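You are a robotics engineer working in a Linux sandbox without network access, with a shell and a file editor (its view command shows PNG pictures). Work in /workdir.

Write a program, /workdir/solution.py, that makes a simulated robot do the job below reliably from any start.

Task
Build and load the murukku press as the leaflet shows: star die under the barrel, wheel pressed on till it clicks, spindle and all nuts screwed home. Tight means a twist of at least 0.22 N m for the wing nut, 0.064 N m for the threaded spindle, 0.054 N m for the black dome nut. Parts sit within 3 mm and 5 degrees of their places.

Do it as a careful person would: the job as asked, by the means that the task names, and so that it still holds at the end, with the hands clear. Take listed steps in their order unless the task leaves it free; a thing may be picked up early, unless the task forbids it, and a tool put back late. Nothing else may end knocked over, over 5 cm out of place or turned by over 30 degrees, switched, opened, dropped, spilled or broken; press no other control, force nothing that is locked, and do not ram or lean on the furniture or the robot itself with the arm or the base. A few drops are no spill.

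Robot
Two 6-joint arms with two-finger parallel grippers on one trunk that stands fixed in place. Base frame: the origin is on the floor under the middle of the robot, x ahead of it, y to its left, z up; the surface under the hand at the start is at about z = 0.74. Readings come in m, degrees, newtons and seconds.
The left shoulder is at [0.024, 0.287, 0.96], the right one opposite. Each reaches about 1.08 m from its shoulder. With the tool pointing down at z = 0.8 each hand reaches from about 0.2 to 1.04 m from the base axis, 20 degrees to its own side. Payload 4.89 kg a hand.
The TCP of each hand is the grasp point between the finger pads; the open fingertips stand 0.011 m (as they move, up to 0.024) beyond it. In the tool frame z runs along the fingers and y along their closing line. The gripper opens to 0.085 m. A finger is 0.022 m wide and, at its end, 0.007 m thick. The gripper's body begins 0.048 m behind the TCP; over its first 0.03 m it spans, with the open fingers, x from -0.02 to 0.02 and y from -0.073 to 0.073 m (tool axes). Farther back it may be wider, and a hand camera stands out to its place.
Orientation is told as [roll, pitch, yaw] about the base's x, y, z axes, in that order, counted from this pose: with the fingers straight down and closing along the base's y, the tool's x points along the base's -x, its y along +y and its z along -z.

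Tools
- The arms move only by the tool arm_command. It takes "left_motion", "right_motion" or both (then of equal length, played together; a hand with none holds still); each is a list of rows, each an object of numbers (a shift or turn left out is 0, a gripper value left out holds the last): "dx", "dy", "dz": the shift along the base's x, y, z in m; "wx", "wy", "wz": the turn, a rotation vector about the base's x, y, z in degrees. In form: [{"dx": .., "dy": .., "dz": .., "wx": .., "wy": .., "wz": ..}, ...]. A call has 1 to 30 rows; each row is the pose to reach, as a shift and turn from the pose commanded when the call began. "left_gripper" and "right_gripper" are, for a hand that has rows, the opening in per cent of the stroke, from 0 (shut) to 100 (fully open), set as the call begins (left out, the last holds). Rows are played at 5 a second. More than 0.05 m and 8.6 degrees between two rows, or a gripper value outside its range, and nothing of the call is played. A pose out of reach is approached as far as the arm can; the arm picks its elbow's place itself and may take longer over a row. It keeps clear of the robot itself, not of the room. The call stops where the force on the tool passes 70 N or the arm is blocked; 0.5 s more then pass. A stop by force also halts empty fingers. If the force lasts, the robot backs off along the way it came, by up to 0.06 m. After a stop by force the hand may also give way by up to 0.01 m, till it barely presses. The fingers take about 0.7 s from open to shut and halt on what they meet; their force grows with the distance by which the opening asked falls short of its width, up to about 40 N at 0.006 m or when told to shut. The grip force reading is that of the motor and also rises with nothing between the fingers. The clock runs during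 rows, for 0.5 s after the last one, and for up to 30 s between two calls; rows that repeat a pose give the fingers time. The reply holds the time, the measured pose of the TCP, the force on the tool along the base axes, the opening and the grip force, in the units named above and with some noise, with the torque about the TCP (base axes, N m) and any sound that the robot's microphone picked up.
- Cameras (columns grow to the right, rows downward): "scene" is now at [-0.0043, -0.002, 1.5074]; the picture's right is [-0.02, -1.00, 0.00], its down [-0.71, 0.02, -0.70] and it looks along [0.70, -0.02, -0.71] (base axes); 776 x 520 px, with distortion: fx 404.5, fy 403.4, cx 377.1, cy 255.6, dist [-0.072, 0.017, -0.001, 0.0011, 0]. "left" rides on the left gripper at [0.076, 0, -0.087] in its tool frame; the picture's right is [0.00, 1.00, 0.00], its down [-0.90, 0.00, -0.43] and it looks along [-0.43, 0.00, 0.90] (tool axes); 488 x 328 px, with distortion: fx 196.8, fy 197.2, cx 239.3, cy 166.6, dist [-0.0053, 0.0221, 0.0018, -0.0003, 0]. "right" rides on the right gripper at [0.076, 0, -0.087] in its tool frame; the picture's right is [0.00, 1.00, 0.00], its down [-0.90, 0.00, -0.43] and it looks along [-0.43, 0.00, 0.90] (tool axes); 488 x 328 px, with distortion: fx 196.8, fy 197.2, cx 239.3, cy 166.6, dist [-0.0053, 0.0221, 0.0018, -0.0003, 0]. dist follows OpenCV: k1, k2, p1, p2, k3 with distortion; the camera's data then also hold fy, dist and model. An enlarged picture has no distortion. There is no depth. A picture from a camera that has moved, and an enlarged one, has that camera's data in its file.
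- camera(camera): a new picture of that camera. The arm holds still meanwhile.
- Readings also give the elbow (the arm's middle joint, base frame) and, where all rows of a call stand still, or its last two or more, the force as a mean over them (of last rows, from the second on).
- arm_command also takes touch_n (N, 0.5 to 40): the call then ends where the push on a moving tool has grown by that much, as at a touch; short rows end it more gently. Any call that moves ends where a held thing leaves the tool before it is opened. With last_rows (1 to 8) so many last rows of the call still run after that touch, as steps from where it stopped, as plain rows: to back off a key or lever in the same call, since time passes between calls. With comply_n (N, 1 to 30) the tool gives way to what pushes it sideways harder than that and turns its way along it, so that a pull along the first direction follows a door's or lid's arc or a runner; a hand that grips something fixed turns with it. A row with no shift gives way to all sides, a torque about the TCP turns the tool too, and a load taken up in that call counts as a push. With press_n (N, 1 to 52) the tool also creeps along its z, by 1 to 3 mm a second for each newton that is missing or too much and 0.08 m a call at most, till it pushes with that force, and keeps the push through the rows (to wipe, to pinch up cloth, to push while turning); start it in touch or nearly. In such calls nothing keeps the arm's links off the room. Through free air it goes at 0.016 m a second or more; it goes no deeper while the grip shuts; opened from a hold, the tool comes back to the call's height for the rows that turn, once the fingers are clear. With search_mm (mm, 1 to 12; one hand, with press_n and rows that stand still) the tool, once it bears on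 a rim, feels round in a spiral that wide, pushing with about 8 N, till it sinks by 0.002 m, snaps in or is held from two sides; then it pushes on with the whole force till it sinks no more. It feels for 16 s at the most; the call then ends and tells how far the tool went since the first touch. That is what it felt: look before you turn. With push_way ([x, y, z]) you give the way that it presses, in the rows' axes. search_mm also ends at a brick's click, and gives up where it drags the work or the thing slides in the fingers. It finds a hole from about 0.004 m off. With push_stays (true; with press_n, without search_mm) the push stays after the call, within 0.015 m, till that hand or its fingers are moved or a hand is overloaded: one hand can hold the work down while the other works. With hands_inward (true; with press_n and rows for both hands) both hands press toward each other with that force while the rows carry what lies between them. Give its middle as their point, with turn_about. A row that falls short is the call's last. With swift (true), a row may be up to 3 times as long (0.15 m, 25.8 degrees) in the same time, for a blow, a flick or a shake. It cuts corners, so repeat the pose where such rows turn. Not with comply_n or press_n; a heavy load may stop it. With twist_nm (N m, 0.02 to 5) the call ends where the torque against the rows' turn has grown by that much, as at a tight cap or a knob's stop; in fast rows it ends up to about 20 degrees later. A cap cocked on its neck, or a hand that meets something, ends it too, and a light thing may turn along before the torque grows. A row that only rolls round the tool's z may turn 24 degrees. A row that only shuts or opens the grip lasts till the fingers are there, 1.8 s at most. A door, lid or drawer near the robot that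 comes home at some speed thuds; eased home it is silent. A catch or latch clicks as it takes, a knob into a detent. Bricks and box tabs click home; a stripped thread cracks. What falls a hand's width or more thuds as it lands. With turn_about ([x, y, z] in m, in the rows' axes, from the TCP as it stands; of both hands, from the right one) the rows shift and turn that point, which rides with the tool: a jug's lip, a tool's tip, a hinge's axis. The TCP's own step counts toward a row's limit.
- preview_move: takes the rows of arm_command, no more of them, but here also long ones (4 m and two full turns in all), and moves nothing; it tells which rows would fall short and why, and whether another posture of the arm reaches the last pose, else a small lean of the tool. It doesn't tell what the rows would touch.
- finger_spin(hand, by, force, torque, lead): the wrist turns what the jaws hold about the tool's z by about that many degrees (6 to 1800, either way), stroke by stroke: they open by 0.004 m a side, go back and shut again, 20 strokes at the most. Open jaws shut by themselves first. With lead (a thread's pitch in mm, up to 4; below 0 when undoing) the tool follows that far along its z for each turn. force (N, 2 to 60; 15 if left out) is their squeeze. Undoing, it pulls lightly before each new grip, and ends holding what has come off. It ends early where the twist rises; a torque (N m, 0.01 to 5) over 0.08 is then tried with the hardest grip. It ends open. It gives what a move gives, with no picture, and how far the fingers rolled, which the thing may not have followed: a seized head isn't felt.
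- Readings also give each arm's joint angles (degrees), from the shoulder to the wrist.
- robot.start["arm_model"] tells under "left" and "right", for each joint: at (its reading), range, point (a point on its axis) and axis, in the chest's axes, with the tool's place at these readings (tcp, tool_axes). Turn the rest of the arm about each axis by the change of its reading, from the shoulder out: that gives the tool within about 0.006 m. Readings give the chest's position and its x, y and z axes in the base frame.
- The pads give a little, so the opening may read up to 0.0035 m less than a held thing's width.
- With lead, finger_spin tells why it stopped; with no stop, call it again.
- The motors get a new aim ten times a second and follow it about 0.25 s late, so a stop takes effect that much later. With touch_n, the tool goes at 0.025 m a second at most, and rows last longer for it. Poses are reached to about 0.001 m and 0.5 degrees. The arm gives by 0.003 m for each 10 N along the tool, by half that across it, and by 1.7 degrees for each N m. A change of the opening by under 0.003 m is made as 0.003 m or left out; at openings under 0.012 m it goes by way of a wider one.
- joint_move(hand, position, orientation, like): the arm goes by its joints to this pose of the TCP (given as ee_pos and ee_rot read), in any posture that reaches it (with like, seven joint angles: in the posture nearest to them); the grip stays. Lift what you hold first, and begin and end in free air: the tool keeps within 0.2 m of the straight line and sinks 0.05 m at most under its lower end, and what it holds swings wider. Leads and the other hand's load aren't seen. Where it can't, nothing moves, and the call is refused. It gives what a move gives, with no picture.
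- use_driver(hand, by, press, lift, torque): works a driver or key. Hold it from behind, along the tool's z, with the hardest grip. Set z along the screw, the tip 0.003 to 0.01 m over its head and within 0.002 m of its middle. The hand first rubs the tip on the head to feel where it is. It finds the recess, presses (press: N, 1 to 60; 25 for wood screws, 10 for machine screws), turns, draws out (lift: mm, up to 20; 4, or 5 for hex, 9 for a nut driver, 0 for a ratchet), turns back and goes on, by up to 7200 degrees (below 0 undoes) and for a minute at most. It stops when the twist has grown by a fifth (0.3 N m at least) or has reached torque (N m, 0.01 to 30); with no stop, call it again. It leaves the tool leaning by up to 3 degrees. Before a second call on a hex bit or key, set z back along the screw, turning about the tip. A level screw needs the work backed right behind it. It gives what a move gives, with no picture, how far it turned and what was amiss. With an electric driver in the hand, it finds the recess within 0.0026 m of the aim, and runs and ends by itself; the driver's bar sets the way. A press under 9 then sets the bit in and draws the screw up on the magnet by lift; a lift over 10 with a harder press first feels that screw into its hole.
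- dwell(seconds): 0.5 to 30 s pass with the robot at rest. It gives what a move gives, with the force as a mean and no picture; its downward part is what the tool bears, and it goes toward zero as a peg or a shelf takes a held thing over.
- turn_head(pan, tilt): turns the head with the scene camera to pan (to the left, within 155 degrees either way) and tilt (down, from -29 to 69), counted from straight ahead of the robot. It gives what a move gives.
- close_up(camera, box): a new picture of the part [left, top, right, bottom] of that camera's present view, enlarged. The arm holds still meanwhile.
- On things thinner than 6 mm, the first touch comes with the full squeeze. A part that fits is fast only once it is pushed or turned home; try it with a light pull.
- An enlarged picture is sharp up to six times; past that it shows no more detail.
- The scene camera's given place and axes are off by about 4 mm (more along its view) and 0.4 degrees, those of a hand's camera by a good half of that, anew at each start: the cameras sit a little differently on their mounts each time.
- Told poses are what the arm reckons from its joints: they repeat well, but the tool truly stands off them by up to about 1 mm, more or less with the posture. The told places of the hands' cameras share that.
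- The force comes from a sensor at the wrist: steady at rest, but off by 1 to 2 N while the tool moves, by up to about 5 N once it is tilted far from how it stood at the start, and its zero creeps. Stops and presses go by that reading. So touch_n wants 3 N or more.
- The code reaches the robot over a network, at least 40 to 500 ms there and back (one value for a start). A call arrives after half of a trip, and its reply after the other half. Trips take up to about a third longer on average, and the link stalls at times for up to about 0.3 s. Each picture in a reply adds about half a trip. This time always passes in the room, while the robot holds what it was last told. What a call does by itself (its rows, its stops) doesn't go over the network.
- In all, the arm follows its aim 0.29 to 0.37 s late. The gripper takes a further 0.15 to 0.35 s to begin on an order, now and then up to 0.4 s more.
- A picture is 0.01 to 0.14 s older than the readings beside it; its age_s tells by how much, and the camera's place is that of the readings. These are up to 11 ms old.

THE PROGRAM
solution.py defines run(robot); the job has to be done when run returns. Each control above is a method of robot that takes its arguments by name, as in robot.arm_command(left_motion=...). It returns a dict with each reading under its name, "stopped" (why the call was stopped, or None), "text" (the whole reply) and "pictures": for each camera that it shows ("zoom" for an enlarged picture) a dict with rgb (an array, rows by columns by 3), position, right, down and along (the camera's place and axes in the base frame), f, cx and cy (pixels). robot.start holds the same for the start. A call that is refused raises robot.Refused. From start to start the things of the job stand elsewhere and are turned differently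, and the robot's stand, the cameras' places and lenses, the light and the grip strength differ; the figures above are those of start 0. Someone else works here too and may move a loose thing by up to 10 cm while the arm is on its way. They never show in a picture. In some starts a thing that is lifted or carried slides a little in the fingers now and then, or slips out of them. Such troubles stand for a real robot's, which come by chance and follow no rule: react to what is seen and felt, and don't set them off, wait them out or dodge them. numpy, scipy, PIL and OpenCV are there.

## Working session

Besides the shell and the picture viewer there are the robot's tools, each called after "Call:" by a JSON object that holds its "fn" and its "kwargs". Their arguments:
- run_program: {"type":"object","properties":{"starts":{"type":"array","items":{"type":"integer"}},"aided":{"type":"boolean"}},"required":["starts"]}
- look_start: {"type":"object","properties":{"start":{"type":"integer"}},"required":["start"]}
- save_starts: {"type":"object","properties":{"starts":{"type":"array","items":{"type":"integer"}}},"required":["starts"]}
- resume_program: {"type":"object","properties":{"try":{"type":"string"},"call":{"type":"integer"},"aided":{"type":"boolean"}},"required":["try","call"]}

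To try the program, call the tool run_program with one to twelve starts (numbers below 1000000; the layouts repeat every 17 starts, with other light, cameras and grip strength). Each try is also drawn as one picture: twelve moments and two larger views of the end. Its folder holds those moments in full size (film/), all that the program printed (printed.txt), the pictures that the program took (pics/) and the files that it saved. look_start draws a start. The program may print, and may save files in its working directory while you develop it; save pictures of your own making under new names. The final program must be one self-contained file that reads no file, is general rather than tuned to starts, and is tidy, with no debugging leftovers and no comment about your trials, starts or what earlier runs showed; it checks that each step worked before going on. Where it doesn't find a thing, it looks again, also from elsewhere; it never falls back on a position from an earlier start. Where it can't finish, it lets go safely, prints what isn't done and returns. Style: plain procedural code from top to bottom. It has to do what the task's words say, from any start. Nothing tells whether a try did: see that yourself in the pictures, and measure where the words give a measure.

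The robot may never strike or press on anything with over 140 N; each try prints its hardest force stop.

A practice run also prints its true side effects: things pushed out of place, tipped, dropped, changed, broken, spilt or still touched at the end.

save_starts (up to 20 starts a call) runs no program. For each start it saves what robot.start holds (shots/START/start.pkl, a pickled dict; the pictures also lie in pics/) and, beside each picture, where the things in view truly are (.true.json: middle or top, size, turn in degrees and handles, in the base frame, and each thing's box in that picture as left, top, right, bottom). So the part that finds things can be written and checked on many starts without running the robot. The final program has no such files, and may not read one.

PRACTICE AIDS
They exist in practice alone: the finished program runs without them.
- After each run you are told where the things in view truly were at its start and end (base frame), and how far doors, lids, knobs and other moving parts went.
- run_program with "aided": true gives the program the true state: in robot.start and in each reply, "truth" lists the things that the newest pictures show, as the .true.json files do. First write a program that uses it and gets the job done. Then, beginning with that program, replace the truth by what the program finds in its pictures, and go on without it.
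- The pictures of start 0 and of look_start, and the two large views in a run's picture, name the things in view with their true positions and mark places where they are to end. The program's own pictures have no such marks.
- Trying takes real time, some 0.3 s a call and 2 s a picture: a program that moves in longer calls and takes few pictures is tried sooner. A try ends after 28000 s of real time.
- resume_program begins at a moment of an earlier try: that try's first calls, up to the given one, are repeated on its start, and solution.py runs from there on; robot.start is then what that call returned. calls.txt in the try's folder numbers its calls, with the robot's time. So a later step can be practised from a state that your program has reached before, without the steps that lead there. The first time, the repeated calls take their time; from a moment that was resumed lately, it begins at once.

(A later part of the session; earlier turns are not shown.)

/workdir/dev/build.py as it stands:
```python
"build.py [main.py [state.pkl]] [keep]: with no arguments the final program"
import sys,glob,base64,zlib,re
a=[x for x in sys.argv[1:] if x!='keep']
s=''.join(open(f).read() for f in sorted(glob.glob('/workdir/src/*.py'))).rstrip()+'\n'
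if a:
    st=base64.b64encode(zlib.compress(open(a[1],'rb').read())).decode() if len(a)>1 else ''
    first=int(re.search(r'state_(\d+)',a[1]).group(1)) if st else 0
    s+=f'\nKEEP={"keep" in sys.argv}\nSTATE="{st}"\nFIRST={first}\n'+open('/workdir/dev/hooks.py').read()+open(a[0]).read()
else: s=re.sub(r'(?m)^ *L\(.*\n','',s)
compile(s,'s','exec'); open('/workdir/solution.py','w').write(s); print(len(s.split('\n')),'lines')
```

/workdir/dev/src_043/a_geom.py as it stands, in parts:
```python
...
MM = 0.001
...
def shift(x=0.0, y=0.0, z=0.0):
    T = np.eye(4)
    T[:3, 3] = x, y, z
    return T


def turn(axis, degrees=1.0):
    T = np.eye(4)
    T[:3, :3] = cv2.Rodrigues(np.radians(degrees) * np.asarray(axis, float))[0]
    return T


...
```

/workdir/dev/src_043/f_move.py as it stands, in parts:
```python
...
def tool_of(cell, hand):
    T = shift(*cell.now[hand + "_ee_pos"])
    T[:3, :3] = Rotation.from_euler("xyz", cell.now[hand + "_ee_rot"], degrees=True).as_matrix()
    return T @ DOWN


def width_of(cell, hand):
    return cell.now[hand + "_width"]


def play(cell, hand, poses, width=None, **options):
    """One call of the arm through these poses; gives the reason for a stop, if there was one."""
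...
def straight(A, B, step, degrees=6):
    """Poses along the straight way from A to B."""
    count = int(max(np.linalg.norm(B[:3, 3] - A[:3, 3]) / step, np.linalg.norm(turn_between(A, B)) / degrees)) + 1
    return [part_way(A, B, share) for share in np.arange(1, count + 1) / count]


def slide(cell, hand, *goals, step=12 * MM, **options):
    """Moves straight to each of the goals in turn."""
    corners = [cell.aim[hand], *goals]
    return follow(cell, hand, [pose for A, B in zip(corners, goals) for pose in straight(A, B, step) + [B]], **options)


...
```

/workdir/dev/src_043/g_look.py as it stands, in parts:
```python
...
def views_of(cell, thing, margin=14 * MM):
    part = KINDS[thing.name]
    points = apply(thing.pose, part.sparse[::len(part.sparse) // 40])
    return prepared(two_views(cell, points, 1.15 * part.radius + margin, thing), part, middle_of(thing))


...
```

View /workdir/v/m.png

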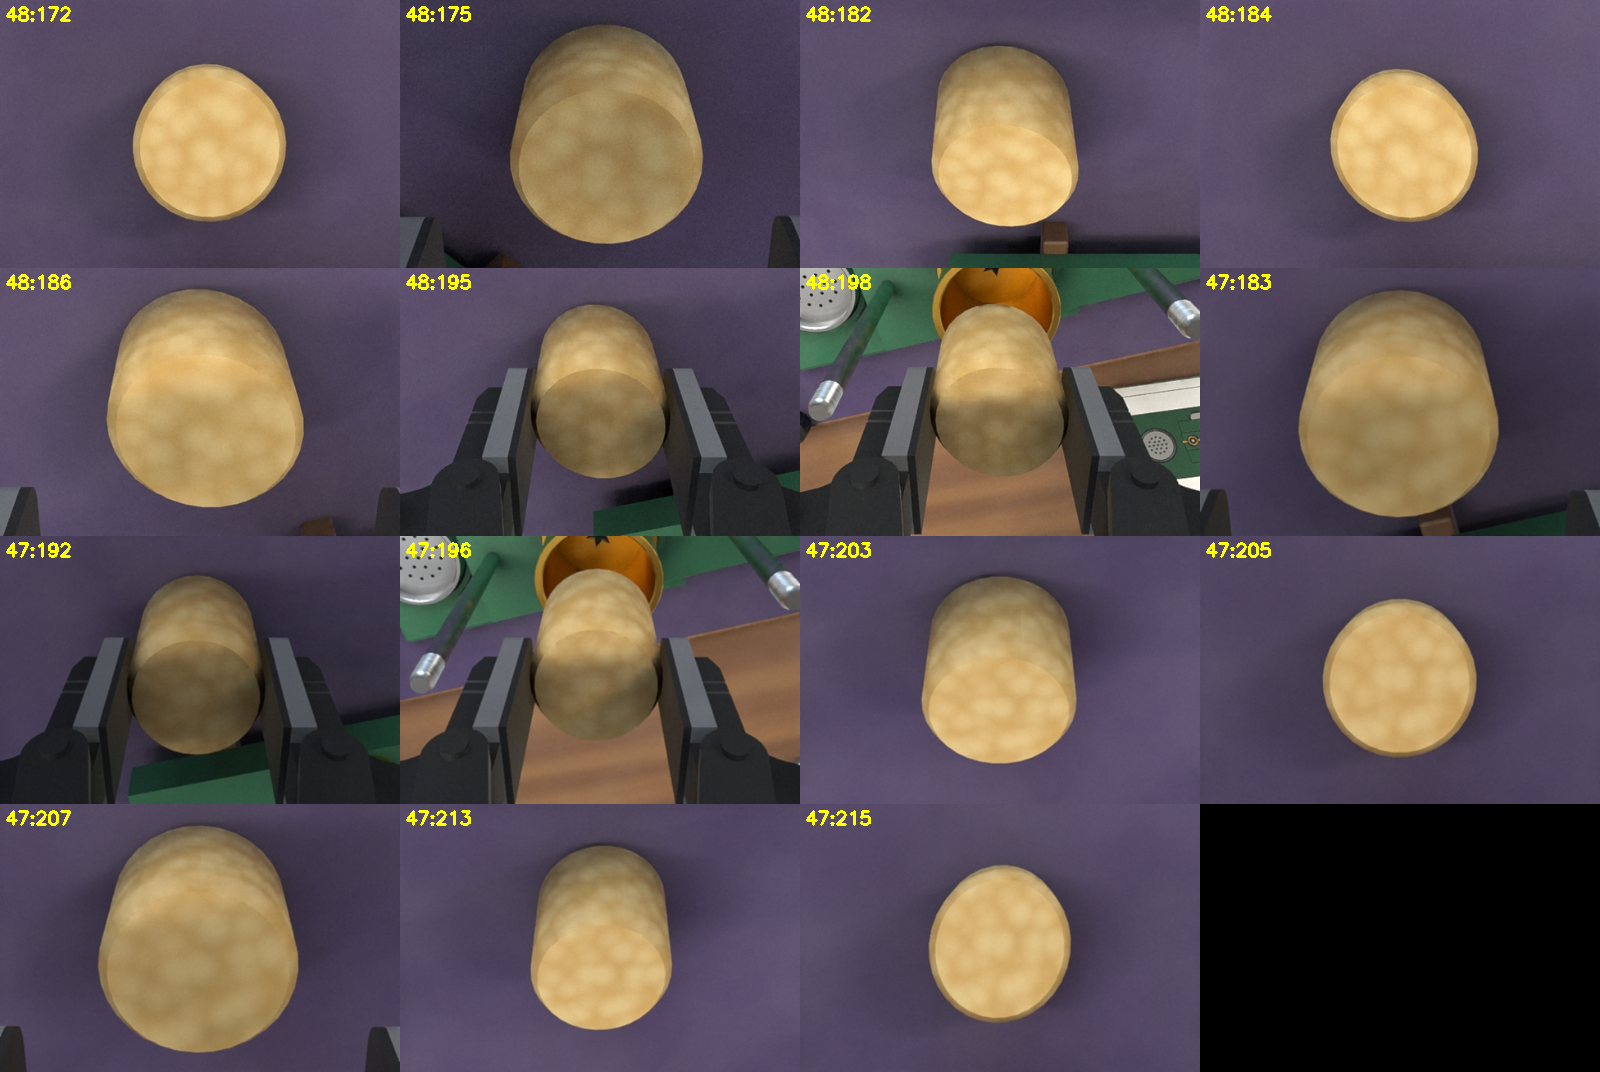

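```bash
cd /workdir && cat > dev/m4.py <<'E'
CONDS={'base':((0,),0),'two':((6,0),0),'touch':((3,0),0),'shallow':((0,),9),'deep':((0,),-14)}
def dev_main(cell):
    h='right'; cell.aim[h]=T0=tool_of(cell,h); rng=np.random.default_rng(int.from_bytes(os.urandom(4),'big')); U=rng.uniform
    def go(w):
        play(cell,h,[cell.aim[h]],w*MM); return width_of(cell,h)/MM,cell.now[h+'_grasp_force'],bool(cell.now['stopped'])
    print('first',go(35)); go(53)
    f=open('stat.txt','w'); res={c:[0,0,0] for c in CONDS}
    for yaw in (90,0):
        T=T0@turn(Z,yaw); slide(cell,h,T); W=35; w,F,s=go(W); go(53)
        if F<1.4: W-=3
        events=0; last=np.zeros(3)
        for i in range(60):
            c=list(CONDS)[i%len(CONDS)]; steps,dz=CONDS[c]
            y=U(-0.8,0.8); a=U(-8,8); x=U(-1,1)
            slide(cell,h,T@turn(Z,a)@shift(x*MM,y*MM,-(dz+U(-1,1))*MM),step=20*MM)
            rs=[go(W+k) for k in steps]; w,F,s=rs[-1]; ev=F<0.9
            print(c,W,f'{y:.1f} {a:.0f}',*[f'{w:.1f}/{F}'+'!'*s for w,F,s in rs],'EVENT'*ev,file=f,flush=True)
            res[c][0]+=1; res[c][1]+=ev; res[c][2]+=s
            go(W+17)
            if ev:
                events+=1; W-=3
                if events==3: break
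    print(res); go(53); slide(cell,h,shift(z=0.035)@T)
E
python3 dev/build.py dev/m4.py runs/044_start48/state_0167_barrel.pkl
```

```text
2093 lines
```

Call:
{"fn": "resume_program", "kwargs": {"try": "044_start48", "call": 176}}

```text
start 48: the program ran to its end; ended at 771 s after 136 calls; force stops 0; side effects: murukku dough broken; picture: runs/045_start48/film.png
truly, at the start (base frame, m): catch pan middle [0.576, -0.031, 0.767], turned -140.0 degrees; brass star die middle [0.527, 0.301, 0.758], turned -65.0 degrees; spare steel die middle [0.586, -0.233, 0.758], turned -147.0 degrees; spare steel die middle [0.56, -0.459, 0.758], turned -32.0 degrees; brass barrel middle [0.788, 0.193, 0.783], turned -60.0 degrees; dough log middle [0.645, 0.139, 0.77], turned -19.0 degrees; piston middle [0.606, 0.302, 0.77], turned 150.0 degrees; green bridge bar middle [0.715, 0.195, 0.773], turned -90.0 degrees; pillar sleeve middle [0.815, -0.31, 0.794], turned -90.0 degrees; thick washer middle [0.735, -0.31, 0.763], turned -90.0 degrees; pillar sleeve middle [0.815, -0.365, 0.794], turned -90.0 degrees; thick washer middle [0.735, -0.365, 0.763], turned -90.0 degrees; wing nut middle [0.534, -0.142, 0.76], turned -120.0 degrees; wing nut middle [0.658, -0.154, 0.76], turned 116.0 degrees; threaded spindle middle [0.773, -0.405, 0.763], turned -109.0 degrees; red hand wheel middle [0.535, -0.34, 0.761], turned -164.0 degrees
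truly, at the end (base frame, m): catch pan middle [0.752, -0.101, 0.775], turned -90.0 degrees; brass star die middle [0.755, -0.1, 0.81], turned -64.0 degrees; spare steel die middle [0.755, 0.015, 0.766], turned -90.0 degrees; brass barrel middle [0.756, -0.1, 0.838], turned -59.0 degrees; dough log middle [0.645, 0.138, 0.77], turned -16.0 degrees; piston middle [0.606, 0.302, 0.77], turned 150.0 degrees; green bridge bar middle [0.715, 0.195, 0.773], turned -90.0 degrees; pillar sleeve middle [0.815, -0.31, 0.794], turned -90.0 degrees; thick washer middle [0.735, -0.31, 0.763], turned -90.0 degrees; pillar sleeve middle [0.815, -0.365, 0.794], turned -90.0 degrees; thick washer middle [0.735, -0.365, 0.763], turned -90.0 degrees; wing nut middle [0.534, -0.142, 0.76], turned -120.0 degrees; wing nut middle [0.658, -0.154, 0.76], turned 116.0 degrees; threaded spindle middle [0.773, -0.405, 0.763], turned -109.0 degrees; red hand wheel middle [0.535, -0.34, 0.761], turned -164.0 degrees; black dome nut middle [0.856, -0.277, 0.76], turned 140.0 degrees
first (34.8, 2.2, False)
{'base': [8, 3, 3], 'two': [8, 1, 1], 'touch': [7, 0, 0], 'shallow': [7, 1, 1], 'deep': [7, 1, 1]}
```

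```bash
cd /workdir; cat runs/045_start48/stat.txt
```

```text
base 35 0.6 6 35.2/0.0! EVENT
two 32 -0.2 3 37.6/0.2 30.8/3.7 
touch 32 -0.6 -4 34.8/0.7 31.2/3.5 
shallow 32 0.2 2 32.4/2.2 
deep 32 -0.7 -8 31.6/3.5 
base 32 -0.3 0 32.4/2.5 
two 32 0.8 8 38.0/0.0 31.6/2.7 
touch 32 -0.1 -6 34.8/0.5 32.0/3.2 
shallow 32 -0.5 2 32.4/2.4 
deep 32 0.4 -6 30.8/4.4 
base 32 0.0 1 32.0/0.1! EVENT
two 29 0.2 -1 34.4/0.1 38.8/0.0! EVENT
base 32 -0.2 6 31.2/3.8 
two 32 -0.3 4 38.0/0.0 32.4/1.8 
touch 32 0.6 -2 34.8/1.0 31.6/2.6 
shallow 32 0.7 0 31.2/3.5 
deep 32 -0.4 -6 32.8/1.9 
base 32 -0.7 -4 32.4/2.1 
two 32 0.3 1 38.0/0.0 30.8/4.3 
touch 32 -0.1 2 34.8/0.6 31.6/2.7 
shallow 32 0.7 -4 30.8/4.1 
deep 32 0.6 -3 32.4/2.6 
base 32 -0.5 5 31.6/3.2 
two 32 0.0 5 37.2/0.0 30.8/3.3 
touch 32 -0.5 -3 34.8/0.3 31.2/3.8 
shallow 32 0.1 -4 32.4/2.2 
deep 32 -0.2 -6 31.6/3.0 
base 32 -0.7 -6 32.0/0.3! EVENT
two 29 0.1 -2 34.8/0.0 29.6/2.7 
touch 29 -0.7 4 32.0/1.4 28.8/2.8 
shallow 29 -0.1 4 29.6/2.9 
deep 29 -0.2 2 28.8/3.0 
base 29 -0.5 -0 29.6/2.6 
two 29 0.3 3 34.4/0.1 28.4/3.8 
touch 29 -0.6 6 32.0/0.1! 28.4/3.5 
shallow 29 0.2 -3 29.6/0.5! EVENT
deep 26 -0.1 -4 30.0/0.1! EVENT
```

```bash
cd /workdir && ls runs/040_start23 | head -20; for r in 036_start21 040_start23 041_start21; do echo "## $r"; grep '> arm' runs/$r/log.txt | sed -n '8,17p' | cut -c1-150; wc -l runs/$r/moves.txt; done; grep -rl broken runs/03[5-9]* runs/04[0-2]* 2>/dev/null | head
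```

```text
calls.txt
film
film.png
fit_0152_001_inspect_dough.jpg
fit_0152_002_inspect_dough.jpg
log.txt
moves.txt
pics
printed.txt
solution.py
## 036_start21
[189|456s]    > arm l 1 {'gripper': 38.058} [-199.   224.    41.3] [  0.3   0.  -14.8] F [-1.1 -0.6  0.4] T [ 0.03 -0.15 -0.01] w 33.2 2.9 
[190|458s]    > arm l 1 {'gripper': 61.639} [-199.   223.9   41.3] [  0.3   0.  -14.8] F [-0.9 -0.5 -0.2] T [ 0.05 -0.13 -0.01] w 52.0 0.2 
[191|459s]    > arm l 1 {'gripper': 38.058} [-199.   224.3   41.8] [  0.3   0.  -14.8] F [-1.  -0.3  1. ] T [ 0.05 -0.11  0.  ] w 33.2 2.5 
[192|461s]    > arm l 1 {'gripper': 61.639} [-199.   224.1   41. ] [  0.3   0.  -14.8] F [-1.2 -0.8 -0.2] T [ 0.1  -0.18  0.  ] w 52.0 0.1 
[193|462s]    > arm l 1 {'gripper': 38.058} [-198.9  224.1   41.4] [  0.3   0.  -14.8] F [-0.9 -1.   1. ] T [ 0.12 -0.17  0.01] w 33.2 3.5 
[194|464s]    > arm l 1 {'gripper': 61.639} [-198.9  224.1   41.4] [  0.3   0.  -14.8] F [-1.1 -0.9 -0.3] T [ 0.11 -0.17  0.  ] w 52.0 0.1 
[195|465s]    > arm l 1 {'gripper': 38.058} [-198.9  223.9   41.6] [  0.3   0.  -14.8] F [-0.8 -0.9  0.8] T [ 0.12 -0.14  0.01] w 33.2 3.3 
[196|467s]    > arm l 1 {'gripper': 61.639} [-198.9  223.9   41.6] [  0.3   0.  -14.8] F [-1.2 -0.6 -0.4] T [ 0.07 -0.18  0.  ] w 52.0 0.1 
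[197|468s]    > arm l 1 {'gripper': 38.058} [-198.9  223.9   41.9] [  0.3   0.  -14.8] F [-1.1 -1.   0.8] T [ 0.12 -0.18  0.  ] w 33.2 2.8 
[198|470s]    > arm l 1 {'gripper': 61.639} [-198.9  223.9   41.1] [  0.3   0.  -14.8] F [-0.9 -0.5 -0.7] T [ 0.07 -0.14  0.  ] w 53.2 0.0 
81 runs/036_start21/moves.txt
## 040_start23
[165|376s]    > arm l 1 {'gripper': 61.639} [ 19.6 310.5  42.7] [  1.4 -10.  -36.7] F [-1.   0.5  0.8] T [-0.06 -0.12  0.01] w 52.5 0.1 
[167|379s]    > arm l 1 {'gripper': 38.058} [ 19.7 311.4  43.2] [ -0.6 -10.  -27.4] F [-0.4  0.5  2.6] T [-0.09 -0.04 -0.01] w 33.7 3.6 
[168|380s]    > arm l 1 {'gripper': 61.639} [ 19.9 311.2  42.2] [ -0.6 -10.  -27.4] F [-0.1  0.5  1. ] T [-0.06  0.01  0.  ] w 52.2 0.2 
[170|384s]    > arm l 1 {'gripper': 38.058} [ 20.6 311.7  42.6] [  1.   -9.8 -35.4] F [-1.   1.2  2.6] T [-0.16 -0.14 -0.01] w 33.3 3.7 
[171|385s]    > arm l 1 {'gripper': 61.639} [ 20.4 311.7  41.7] [  1.   -9.8 -35.4] F [-0.9  0.7  0.6] T [-0.1  -0.11  0.  ] w 52.9 0.1 
[173|388s]    > arm l 1 {'gripper': 38.058} [ 19.5 309.7  42.6] [ -0.7 -10.  -25.7] F [-0.5  0.5  1. ] T [-0.06 -0.01 -0.01] w 33.7 3.6 
[174|391s]    > arm l 1 {'gripper': 61.639} [ 19.5 309.7  42.6] [ -0.7 -10.  -25.7] F [-0.6  0.7  0.7] T [-0.09 -0.08  0.  ] w 52.5 0.0 
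[176|393s]    > arm l 1 {'gripper': 38.058} [ 20.6 312.   42.4] [  0.2 -10.2 -30.4] F [-0.8  0.8  2.3] T [-0.1  -0.09  0.02] w 33.3 2.8 
[177|395s]    > arm l 1 {'gripper': 61.639} [ 20.8 312.   41.5] [  0.2 -10.2 -30.4] F [-0.3  1.1  0.9] T [-0.15 -0.02 -0.01] w 52.2 0.1 
[179|398s]    > arm l 1 {'gripper': 38.058} [ 20.4 311.8  43. ] [ -1.2 -10.  -22.7] F [0.7 0.6 1.7] T [-0.03  0.1  -0.01] w 33.3 3.6 
215 runs/040_start23/moves.txt
## 041_start21
[57|90s]    > arm l 1 {'gripper': 61.639} [-129.    47.2   43.4] [  0.   -0.2 -21.5] F [-0.4 -0.3 -0.7] T [ 0.07 -0.09  0.01] w 52.4 0.1 
[59|93s]    > arm l 1 {'gripper': 38.058} [-129.1   47.3   42.8] [  0.   -0.2 -12.4] F [ 0.  -0.4  0.3] T [0.03 0.   0.01] w 33.6 2.6 
[60|95s]    > arm l 1 {'gripper': 61.639} [-129.1   47.3   42.8] [  0.   -0.2 -12.4] F [ 0.   0.1 -1. ] T [-0.01 -0.01  0.02] w 52.4 0.0 
[62|98s]    > arm l 1 {'gripper': 38.058} [-128.4   48.4   42.5] [  0.   -0.2 -20.1] F [-0.1  0.   0.3] T [-0.06 -0.01  0.02] w 33.6 3.4 
[63|99s]    > arm l 1 {'gripper': 61.639} [-128.4   48.4   42.5] [  0.   -0.2 -20.6] F [ 0.1  0.3 -1.2] T [-0.05  0.    0.01] w 52.4 0.1 
[65|102s]    > arm l 1 {'gripper': 38.058} [-129.4   46.7   42.9] [  0.   -0.2 -10.9] F [-0.8 -0.3  0.1] T [ 0.07 -0.16  0.  ] w 33.6 3.5 
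[66|103s]    > arm l 1 {'gripper': 61.639} [-129.5   46.7   42.9] [  0.   -0.2 -10.9] F [-1.1 -0.4 -1. ] T [ 0.05 -0.16  0.01] w 52.4 0.1 
[68|106s]    > arm l 1 {'gripper': 38.058} [-128.7   48.7   42.3] [  0.   -0.2 -15.5] F [-0.8 -0.3  0.8] T [ 0.07 -0.13 -0.01] w 33.6 2.9 
[69|107s]    > arm l 1 {'gripper': 61.639} [-128.7   48.7   41.3] [  0.   -0.2 -15.5] F [-1.  -0.5 -1. ] T [ 0.08 -0.17  0.01] w 52.4 0.0 
[71|110s]    > arm l 1 {'gripper': 38.058} [-128.5   48.8   42.7] [-0.1  0.2 -7.8] F [ 0.2 -0.5  0.4] T [ 0.07 -0.02  0.  ] w 33.6 3.3 
40 runs/041_start21/moves.txt
```

```bash
cd /workdir && cat > dev/m4.py <<'E'
CONDS={'tilt':((0,),14),'tiltstep':((3.2,0),14),'step':((3.2,0),0)}
def dev_main(cell):
    h='right'; cell.aim[h]=T0=tool_of(cell,h); rng=np.random.default_rng(int.from_bytes(os.urandom(4),'big')); U=rng.uniform
    def go(w):
        play(cell,h,[cell.aim[h]],w*MM); return width_of(cell,h)/MM,cell.now[h+'_grasp_force'],bool(cell.now['stopped'])
    f=open('stat.txt','w'); res={c:[0,0,0] for c in CONDS}; t0=time.time()
    for yaw in (90,0):
        T=T0@turn(Z,yaw); slide(cell,h,T,width=53*MM); W=35 if yaw or not events else 32; events=0
        for i in range(36):
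            c=list(CONDS)[i%len(CONDS)]; steps,tilt=CONDS[c]
            y=U(-0.8,0.8); a=U(-8,8); x=U(-1,1)
            G=T@turn(Z,a)@shift(x*MM,y*MM,(16+U(-1,1))*MM)@turn(Y,tilt)@shift(z=-16*MM)
            play(cell,h,[cell.aim[h]]*3+straight(cell.aim[h],G,0.02,8),(W+(17 if len(steps)==1 else 10))*MM)
            rs=[go(W+k) for k in steps]; w,F,s=rs[-1]; ev=F<0.9
            print(c,W,f'{y:.1f} {a:.0f}',*[f'{w:.1f}/{F}'+'!'*s for w,F,s in rs],'EVENT'*ev,file=f,flush=True)
            res[c][0]+=1; res[c][1]+=ev; res[c][2]+=s
            if ev:
                events+=1; W-=3
                if events==3: break
        go(53)
    print(res,time.time()-t0); slide(cell,h,shift(z=0.035)@T)
E
python3 dev/build.py dev/m4.py runs/044_start48/state_0167_barrel.pkl
```

```text
2091 lines
```

Call:
{"fn": "resume_program", "kwargs": {"try": "044_start48", "call": 176}}

```text
start 48: the program ran to its end; ended at 699 s after 84 calls; force stops 0; side effects: murukku dough broken; picture: runs/046_start48/film.png
truly, at the start (base frame, m): catch pan middle [0.576, -0.031, 0.767], turned -140.0 degrees; brass star die middle [0.527, 0.301, 0.758], turned -65.0 degrees; spare steel die middle [0.586, -0.233, 0.758], turned -147.0 degrees; spare steel die middle [0.56, -0.459, 0.758], turned -32.0 degrees; brass barrel middle [0.788, 0.193, 0.783], turned -60.0 degrees; dough log middle [0.645, 0.139, 0.77], turned -19.0 degrees; piston middle [0.606, 0.302, 0.77], turned 150.0 degrees; green bridge bar middle [0.715, 0.195, 0.773], turned -90.0 degrees; pillar sleeve middle [0.815, -0.31, 0.794], turned -90.0 degrees; thick washer middle [0.735, -0.31, 0.763], turned -90.0 degrees; pillar sleeve middle [0.815, -0.365, 0.794], turned -90.0 degrees; thick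 washer middle [0.735, -0.365, 0.763], turned -90.0 degrees; wing nut middle [0.534, -0.142, 0.76], turned -120.0 degrees; wing nut middle [0.658, -0.154, 0.76], turned 116.0 degrees; threaded spindle middle [0.773, -0.405, 0.763], turned -109.0 degrees; red hand wheel middle [0.535, -0.34, 0.761], turned -164.0 degrees
truly, at the end (base frame, m): catch pan middle [0.752, -0.101, 0.775], turned -90.0 degrees; brass star die middle [0.755, -0.1, 0.81], turned -64.0 degrees; spare steel die middle [0.755, 0.015, 0.766], turned -90.0 degrees; brass barrel middle [0.756, -0.1, 0.838], turned -59.0 degrees; dough log middle [0.645, 0.139, 0.77], turned -15.0 degrees; piston middle [0.606, 0.302, 0.77], turned 150.0 degrees; green bridge bar middle [0.715, 0.195, 0.773], turned -90.0 degrees; purple work board middle [0.695, -0.1, 0.76], turned -90.0 degrees; green press frame middle [0.755, -0.1, 0.833], turned -90.0 degrees; idli plate middle [0.659, 0.245, 0.514], turned -15.0 degrees; murukku press leaflet middle [1.003, 0.148, 0.873], turned -95.0 degrees; green work board middle [0.745, -0.1, 0.505], turned -90.0 degrees
{'tilt': [11, 2, 1], 'tiltstep': [10, 3, 4], 'step': [9, 1, 2]} 221.8083667755127
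```

```bash
cd /workdir; cut -d' ' -f1,2,5- runs/046_start48/stat.txt | paste - - -
```

```text
tilt 35 34.0/3.2 	tiltstep 35 38.0/0.7 34.0/2.9 	step 35 38.0/1.0 34.0/2.6 
tilt 35 35.6/1.6 	tiltstep 35 38.4/0.5 33.6/3.9 	step 35 37.6/0.9 34.4/2.3 
tilt 35 33.6/2.6 	tiltstep 35 38.0/0.3 33.6/2.6 	step 35 38.0/0.5 34.0/2.8 
tilt 35 35.2/1.7 	tiltstep 35 38.4/0.7 35.2/0.0! EVENT	step 32 35.6/0.6 30.8/3.2 
tilt 32 31.6/2.4 	tiltstep 32 35.6/0.8 31.2/3.7 	step 32 35.6/0.8 31.2/2.6 
tilt 32 32.0/2.8 	tiltstep 32 34.8/0.1 32.4/1.0! 	step 32 34.8/0.1 30.8/1.7 
tilt 32 32.0/0.8 EVENT	tiltstep 29 32.4/0.9 30.0/0.1! EVENT	tilt 32 32.8/4.1 
tiltstep 32 35.6/1.4 32.8/0.0! EVENT	step 29 32.8/1.1 30.0/2.4! 	tilt 29 29.2/2.4 
tiltstep 29 32.0/0.1 28.8/1.5 	step 29 32.4/0.0 28.8/1.3 	tilt 29 29.2/1.7 
tiltstep 29 32.0/0.1 28.8/2.2 	step 29 32.4/0.0 29.6/0.8! EVENT	tilt 26 26.8/0.1! EVENT
```

```bash
cd /workdir && cat > dev/m4.py <<'E'
W=36.3
def dev_main(cell):
    h='right'; cell.aim[h]=T0=tool_of(cell,h); rng=np.random.default_rng(int.from_bytes(os.urandom(4),'big')); U=rng.uniform
    def go(w):
        play(cell,h,[cell.aim[h]],w*MM); return width_of(cell,h)/MM,cell.now[h+'_grasp_force'],bool(cell.now['stopped'])
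    for yaw in (0,60):
        out=[]
        for i in range(12):
            G=T0@turn(Z,yaw+U(-3,3))@shift(U(-1,1)*MM,U(-.8,.8)*MM,U(-1,1)*MM)
            play(cell,h,[cell.aim[h]]*3+straight(cell.aim[h],G,0.02,8),53*MM)
            w,F,s=go(W); F=np.mean([F]+[cell.robot.dwell(seconds=0.5)[h+'_grasp_force'] for _ in range(2)]); out.append(f'{w:.1f}/{F:.1f}'+'!'*s)
        print(*out)
    go(53); slide(cell,h,shift(z=0.045)@T0)
    d=[t for t in cell.things if t.name=='dough'][0]; views_of(cell,d)
E
python3 dev/build.py dev/m4.py runs/044_start48/state_0167_barrel.pkl
```

```text
2084 lines
```

Call:
{"fn": "resume_program", "kwargs": {"try": "044_start48", "call": 176}}

```text
start 48: the program ran to its end; ended at 713 s after 103 calls; force stops 0; side effects: none; picture: runs/047_start48/film.png
truly, at the start (base frame, m): catch pan middle [0.576, -0.031, 0.767], turned -140.0 degrees; brass star die middle [0.527, 0.301, 0.758], turned -65.0 degrees; spare steel die middle [0.586, -0.233, 0.758], turned -147.0 degrees; spare steel die middle [0.56, -0.459, 0.758], turned -32.0 degrees; brass barrel middle [0.788, 0.193, 0.783], turned -60.0 degrees; dough log middle [0.645, 0.139, 0.77], turned -19.0 degrees; piston middle [0.606, 0.302, 0.77], turned 150.0 degrees; green bridge bar middle [0.715, 0.195, 0.773], turned -90.0 degrees; pillar sleeve middle [0.815, -0.31, 0.794], turned -90.0 degrees; thick washer middle [0.735, -0.31, 0.763], turned -90.0 degrees; pillar sleeve middle [0.815, -0.365, 0.794], turned -90.0 degrees; thick washer middle [0.735, -0.365, 0.763], turned -90.0 degrees; wing nut middle [0.534, -0.142, 0.76], turned -120.0 degrees; wing nut middle [0.658, -0.154, 0.76], turned 116.0 degrees; threaded spindle middle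 [0.773, -0.405, 0.763], turned -109.0 degrees; red hand wheel middle [0.535, -0.34, 0.761], turned -164.0 degrees
truly, at the end (base frame, m): catch pan middle [0.752, -0.101, 0.775], turned -90.0 degrees; brass star die middle [0.755, -0.1, 0.81], turned -64.0 degrees; spare steel die middle [0.755, 0.015, 0.766], turned -90.0 degrees; spare steel die middle [0.755, -0.215, 0.766], turned -34.0 degrees; brass barrel middle [0.756, -0.1, 0.838], turned -59.0 degrees; dough log middle [0.645, 0.138, 0.77], turned -17.0 degrees; piston middle [0.606, 0.302, 0.77], turned 150.0 degrees; green bridge bar middle [0.715, 0.195, 0.773], turned -90.0 degrees; pillar sleeve middle [0.815, -0.31, 0.794], turned -90.0 degrees; thick washer middle [0.735, -0.31, 0.763], turned -90.0 degrees; pillar sleeve middle [0.815, -0.365, 0.794], turned -90.0 degrees; wing nut middle [0.534, -0.142, 0.76], turned -120.0 degrees; wing nut middle [0.658, -0.154, 0.76], turned 116.0 degrees; threaded spindle middle [0.773, -0.405, 0.763], turned -109.0 degrees; red hand wheel middle [0.535, -0.34, 0.761], turned -164.0 degrees; black dome nut middle [0.856, -0.277, 0.76], turned 140.0 degrees
36.4/1.1 35.6/1.8 36.0/1.7 36.4/0.9 35.6/1.3 36.0/1.7 36.0/0.9 36.4/1.1 35.6/1.2 35.6/1.2 36.0/0.9 36.4/0.8
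36.0/1.8 36.4/1.3 35.2/2.3 36.4/1.0 35.6/1.6 35.6/1.6 36.0/1.1 36.4/1.2 35.2/1.7 36.0/1.6 36.4/1.4 35.2/2.1
```

```bash
cd /workdir && wc -l src/*.py && cat src/j_job.py
```

```text
   119 src/a_geom.py
   131 src/b_shapes.py
   108 src/c_parts.py
   187 src/d_fit.py
   213 src/e_find.py
   174 src/f_move.py
   308 src/g_look.py
   336 src/h_handle.py
   146 src/i_screw.py
   285 src/j_job.py
  2007 total


# ---------------------------------------------------------------- the job

STEPS = ("catch pan", "steel die", "steel die", "star die", "barrel", "dough", "piston", "sleeve", "sleeve", "bridge",
         "washer", "washer", "wing nut", "wing nut", "spindle", "wheel", "dome nut")


def new_cell(robot):
    cell = SimpleNamespace(robot=robot, now=robot.start, lens={hand: np.eye(4) for hand in HANDS}, base=None,
                           things=[], mistaken=[], failed=[], held=None, heard="")
    cell.aim = {hand: tool_of(cell, hand) for hand in HANDS}
    return cell


def on_base(cell, x, y, z):
    return cell.base @ shift(x * MM, y * MM, z * MM)


def over(cell, name, z):
    """The place at height z over the middle of a part that is fitted."""
    host = [thing for thing in cell.things if thing.name == name and thing.fitted][-1]
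    return moved_to(cell.base, (*middle_of(host)[:2], cell.base[2, 3] + z * MM))


def within_reach(pose, height):
    """The pose, leaned toward the robot by no more than a hand needs to reach this height (mm) on its axis."""
    leaned = (pose @ turn(Y, -lean) for lean in np.arange(0, 2.6, 0.5))
    return next((pose for pose in leaned if any(
        joints_for(hand, pose @ shift(z=height * MM) @ DOWN) is not None for hand in HANDS)), pose)


def place_for(cell, thing):
    """The part's seat in the press."""
    side = SIDES[sum(other.fitted and other.name == thing.name for other in cell.things) % 2]
    low = [(-25, 0, 12), (0, 0, 9)]
    if thing.name == "catch pan":
        return seat(on_base(cell, -8, 0, PLATE_TOP), [0], slack=3, way_in=[(-90, 0, 17), (0, 0, 16), (0, 0, 6)])
    if thing.name == "steel die":
        return seat(on_base(cell, 0, SIDE_RING_Y if thing.slotted else -SIDE_RING_Y, PLATE_TOP),
                    (0, 180) if thing.slotted else ALL_ROUND, entry=3, drop=1, grips=1)
    if thing.name == "star die":
        return seat(on_base(cell, 0, 0, DECK_TOP), entry=4, drop=1, grips=1)
    if thing.name == "barrel":
        return seat(over(cell, "star die", 55), entry=9, slack=2.5)
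    if thing.name == "dough":
        return seat(over(cell, "barrel", 55), entry=62, drop=46)
    if thing.name == "piston":
        return seat(over(cell, "barrel", 91), entry=26, drop=3)
    if thing.name == "sleeve":
        return seat(on_base(cell, 0, side * STUD_Y, DECK_TOP), entry=108, drop=2, slack=2.5)
    if thing.name == "bridge":
        return seat(on_base(cell, 0, 0, 136), (0, 180), entry=24, slack=2.5)
    if thing.name == "washer":
        return seat(on_base(cell, 0, side * STUD_Y, 148), entry=12, drop=6)
    if thing.name == "wing nut":
        return seat(within_reach(on_base(cell, 0, side * STUD_Y, 157.5), 44), entry=3, slack=2, tilts=[0], grips=1, way_in=low,
                    back_off=SHORT_BACK_OFF, thread=thread(1.25, 0.33, 48, winged=True))
    if thing.name == "spindle":
        return seat(on_base(cell, 0, 0, 139), entry=19, slack=3.5, way_in=[(-25, 0, 31), (0, 0, 26)],
                    back_off=SHORT_BACK_OFF, thread=thread(2, 0.085, 36))
    if thing.name == "wheel":
        return seat(on_base(cell, 0, 0, 200.3), entry=24, slack=2.5, grips=1, way_in=[(-25, 0, 34), (0, 0, 30)],
                    back_off=SHORT_BACK_OFF)
    return seat(on_base(cell, 0, 0, 224), slack=2.5, grips=1, way_in=low, back_off=SHORT_BACK_OFF, thread=thread(1, 0.08, 32))


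def free_spots(cell, thing):
    """A few clear places on the front of the board, away from the pan's way in."""
    radius, tree = KINDS[thing.name].radius, obstacles(cell, [thing])
    spots = MM * np.array([(x, y, 0) for x in range(-200, -90, 15) for y in range(-390, 391, 15)])
    if not any(other.fitted for other in cell.things):
        spots = spots[np.abs(spots[:, 1]) > radius + 80 * MM]
    spots = apply(cell.base, spots)
    spots = spots[on_board(cell, spots, radius + 10 * MM)]
    room = tree.query(spots + 10 * MM * Z)[0] - radius
    merit = np.minimum(room, 60 * MM) - 0.05 * np.linalg.norm(spots - thing.pose[:3, 3], axis=1)
    chosen = []
    for i in np.argsort(-merit):
        if room[i] > 15 * MM and all(np.linalg.norm(spots[i] - other) > 0.1 for other in chosen):
            chosen.append(spots[i])
    return chosen[:4]


def upright_seats(cell, thing):
    if thing.name == "spindle":
        return []
    return [seat(moved_to(cell.base, spot), range(0, 360, 30), slack=3, tilts=ANY_TILT) for spot in free_spots(cell, thing)]


def tilted_seats(cell, thing, tilt, headings, roll=0):
    """Places at which the part touches the ground at this tilt, with its top toward one of the headings."""
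    part = KINDS[thing.name]
    return [seat(resting(cell, part, spot, turn(Z, way + 90) @ turn(X, tilt) @ turn(Z, roll)),
                 (0, 180) if part.spin == 180 else ALL_ROUND, slack=3, tilts=ANY_TILT)
            for spot in free_spots(cell, thing) for way in headings]


def lying_seats(cell, thing):
    lying = KINDS[thing.name].lying
    return tilted_seats(cell, thing, lying, (180, 140, 220)) if lying else []


def plan_tipping(cell, thing):
    """A move that turns a capsized part so far over that it tips the right way when it is let go;
    if there's no room for that, one that takes it to a clear place as it lies."""
    tilt = angle(thing.pose[:3, 2], Z)
    for goal, rough in itertools.product((30, 50, 70, tilt), (False, True)):
        if tilt - goal > 45 or goal == tilt and not thing.placed:
            places = [place for roll in (0, 90)[:1 + (KINDS[thing.name].spin == 180)]
                      for place in tilted_seats(cell, thing, goal, (0, 60, -60, 120, -120), roll)]
            if plan := plan_move(cell, thing, places, rough=rough):
                return plan
    return None


def leads_on(cell, thing, place, seats):
    """Whether the part, set down at this place, could be taken on to one of the seats."""
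    twin = SimpleNamespace(**vars(thing) | {"pose": place.pose, "lift": LIFT})
    return plan_move(cell, twin, seats, [thing]) is not None


def plan_set_down(cell, thing, seats):
    """A move to a place from which the part can be taken to the seats, at once or after standing it up there."""
    upright = [place for place in upright_seats(cell, thing) if leads_on(cell, thing, place, seats)]
    for rough, places in itertools.product((False, True), (upright, lying_seats(cell, thing))):
        for _ in range(4):
            plan = plan_move(cell, thing, places, rough=rough)
            if plan and (places is upright or any(leads_on(cell, thing, plan.place, goals) for goals in (seats, upright))):
                return plan
            places = [place for place in places if place is not plan.place] if plan else []
    return None


def plan_away(cell, thing, without=()):
    """Any move to a clear place."""
    plans = (plan_move(cell, thing, places, without, rough) for rough, places in itertools.product(
        (False, True), (upright_seats(cell, thing), lying_seats(cell, thing))))
    return next((plan for plan in plans if plan), None)


def plan_clearing(cell, thing, seats):
    """A move that takes a loose part out of this one's way."""
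    ends = np.array([middle_of(thing), seats[0].pose[:3, 3] + seats[0].way_in[0]])
    near = sorted((other for other in cell.things if not other.fitted and other is not thing),
                  key=lambda other: np.linalg.norm((ends - middle_of(other))[:, :2], axis=1).min())[:3]
    for count, other in enumerate(near, 1):
        if plan_move(cell, thing, seats, near[:count]) or thing.pose[2, 2] < 0.9 and plan_away(cell, thing, near[:count]):
            if not inspect(cell, other):
                forget(cell, other)
                raise Trouble(f"the {other.name} isn't where it was")
            return plan_away(cell, other)
    return None


def known_well(thing):
    """The barrel's ends can be told apart only when it stands, and the spindle's tip is sure only when it lies level."""
    if thing.name == "barrel":
        return thing.pose[2, 2] > 0.8
    return thing.name != "spindle" or thing.level or thing.placed


def take_up(cell, name):
    """Takes up a part in a grasp that suits its seat. If need be it is first stood up or brought nearer,
    or another is moved out of its way."""
    for _ in range(6):
        thing = find(cell, name)
        seats = [place_for(cell, thing)]
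        plan = plan_move(cell, thing, seats) if known_well(thing) else None
        if plan:
            L('plan',plan.hand,f'{plan.cost:.2f}',rel(thing.pose@plan.grasp),'->',rel(plan.goal@plan.grasp))
            pick(cell, plan)
            return plan
        plan = plan_set_down(cell, thing, seats) or plan_clearing(cell, thing, seats) or plan_tipping(cell, thing)
        if not plan:
            forget(cell, thing)
            break
        L('setdown plan',plan.thing.name,plan.hand,f'{plan.cost:.2f}',rel(plan.thing.pose@plan.grasp),'->',rel(plan.goal@plan.grasp),'part',rel(plan.goal))
        pick(cell, plan)
        set_down(cell)
    raise Trouble(f"there is no way to take the {name}")


def push_pan_home(cell, hand, pan):
    """The shut fingers push the pan by its tab till it meets the back stop."""
    before, behind = (moved_to(tool_of(cell, hand), on_base(cell, x, 0, 50)[:3, 3]) for x in (-87, -64))
    slide(cell, hand, shift(z=25 * MM) @ before, width=0)
    slide(cell, hand, before)
    for _ in range(2):
        if np.linalg.norm(tool_of(cell, hand)[:3, 3] - behind[:3, 3]) > 6 * MM:
            slide(cell, hand, behind, step=3 * MM, touch_n=4)
    slide(cell, hand, before, shift(z=40 * MM) @ before)
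    pan.pose = on_base(cell, 0, 0, PLATE_TOP)


def slipped_out(cell):
    return cell.held and cell.held.aloft and not holds_something(cell)


def fit(cell, name):
    """One step of the leaflet. A part that slips out over its seat may well have dropped into it."""
    plan = take_up(cell, name)
    try:
        screw_in(cell) if plan.place.thread else put(cell)
    except Trouble:
        if not slipped_out(cell) or np.linalg.norm((held_pose(cell) - plan.goal)[:2, 3]) > 30 * MM:
            raise
        note_place(plan)
        let_go(cell)
        if plan.place.thread or name in ("catch pan", "wheel"):
            raise
    if name == "catch pan":
        push_pan_home(cell, plan.hand, plan.thing)
    if name == "wheel":
        press_on(cell, plan)
    elif not plan.place.thread and not seated(cell, plan.thing):
        raise Trouble(f"the {name} isn't seen to sit right")
    plan.thing.fitted = True


def put_aside(cell):
    """Takes the held part out of the press and sets it down on a clear place."""
    plan = cell.held
    if plan.way_out:
        tool = tool_of(cell, plan.hand)
        slide(cell, plan.hand, moved_to(tool, (*tool[:2, 3], plan.way_out[0][2, 3])), step=6 * MM)
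        slide(cell, plan.hand, *[moved_to(tool, pose[:3, 3]) for pose in plan.way_out])
    tree = obstacles(cell, [plan.thing])
    for places in (upright_seats(cell, plan.thing), lying_seats(cell, plan.thing)):
        choices = [(leaving(cell, tree, plan.hand, place, goal @ plan.grasp, plan.width), place, goal)
                   for place, goal in open_goals(cell, plan.thing, places)]
        cost, place, goal = min(choices, key=lambda choice: choice[0], default=(np.inf, None, None))
        if cost < np.inf and holds_something(cell):
            plan.place, plan.goal, plan.way_out = place, goal, []
            return set_down(cell)


def recover(cell):
    """After trouble: leaves what the hand holds in a safe place and draws back."""
    for _ in range(2):
        try:
            if cell.held and cell.held.aloft and holds_something(cell):
                put_aside(cell)
            break
        except Trouble as trouble:
            L('put_aside failed', trouble)
            continue
    if slipped_out(cell):
        forget(cell, cell.held.thing)
    if cell.held:
        let_go(cell)


def persist(cell, step, *details, tries=7):
    """Does a step, and again after trouble."""
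    for tries_left in reversed(range(tries)):
        try:
            return step(cell, *details)
        except Exception as trouble:
            L('TROUBLE', trouble, '' if isinstance(trouble, Trouble) else 'CRASH ' + traceback.format_exc())
            recover(cell)
            if not tries_left or isinstance(trouble, DeadEnd):
                raise


def park(cell):
    for hand in HANDS:
        travel(cell, hand, PARKED[hand])


def run(robot):
    cell, done = new_cell(robot), 0
    try:
        persist(cell, get_ready, tries=2)
        for name in STEPS:
            persist(cell, fit, name)
            done += 1
        print("The press is built and loaded.")
    except Exception as trouble:
        print(f"Stopped because {trouble}. Not fitted: {', '.join(STEPS[done:])}.")
    try:
        if cell.base is not None:
            park(cell)
    except Trouble as trouble:
        print(f"The hands aren't parked, because {trouble}.")
```

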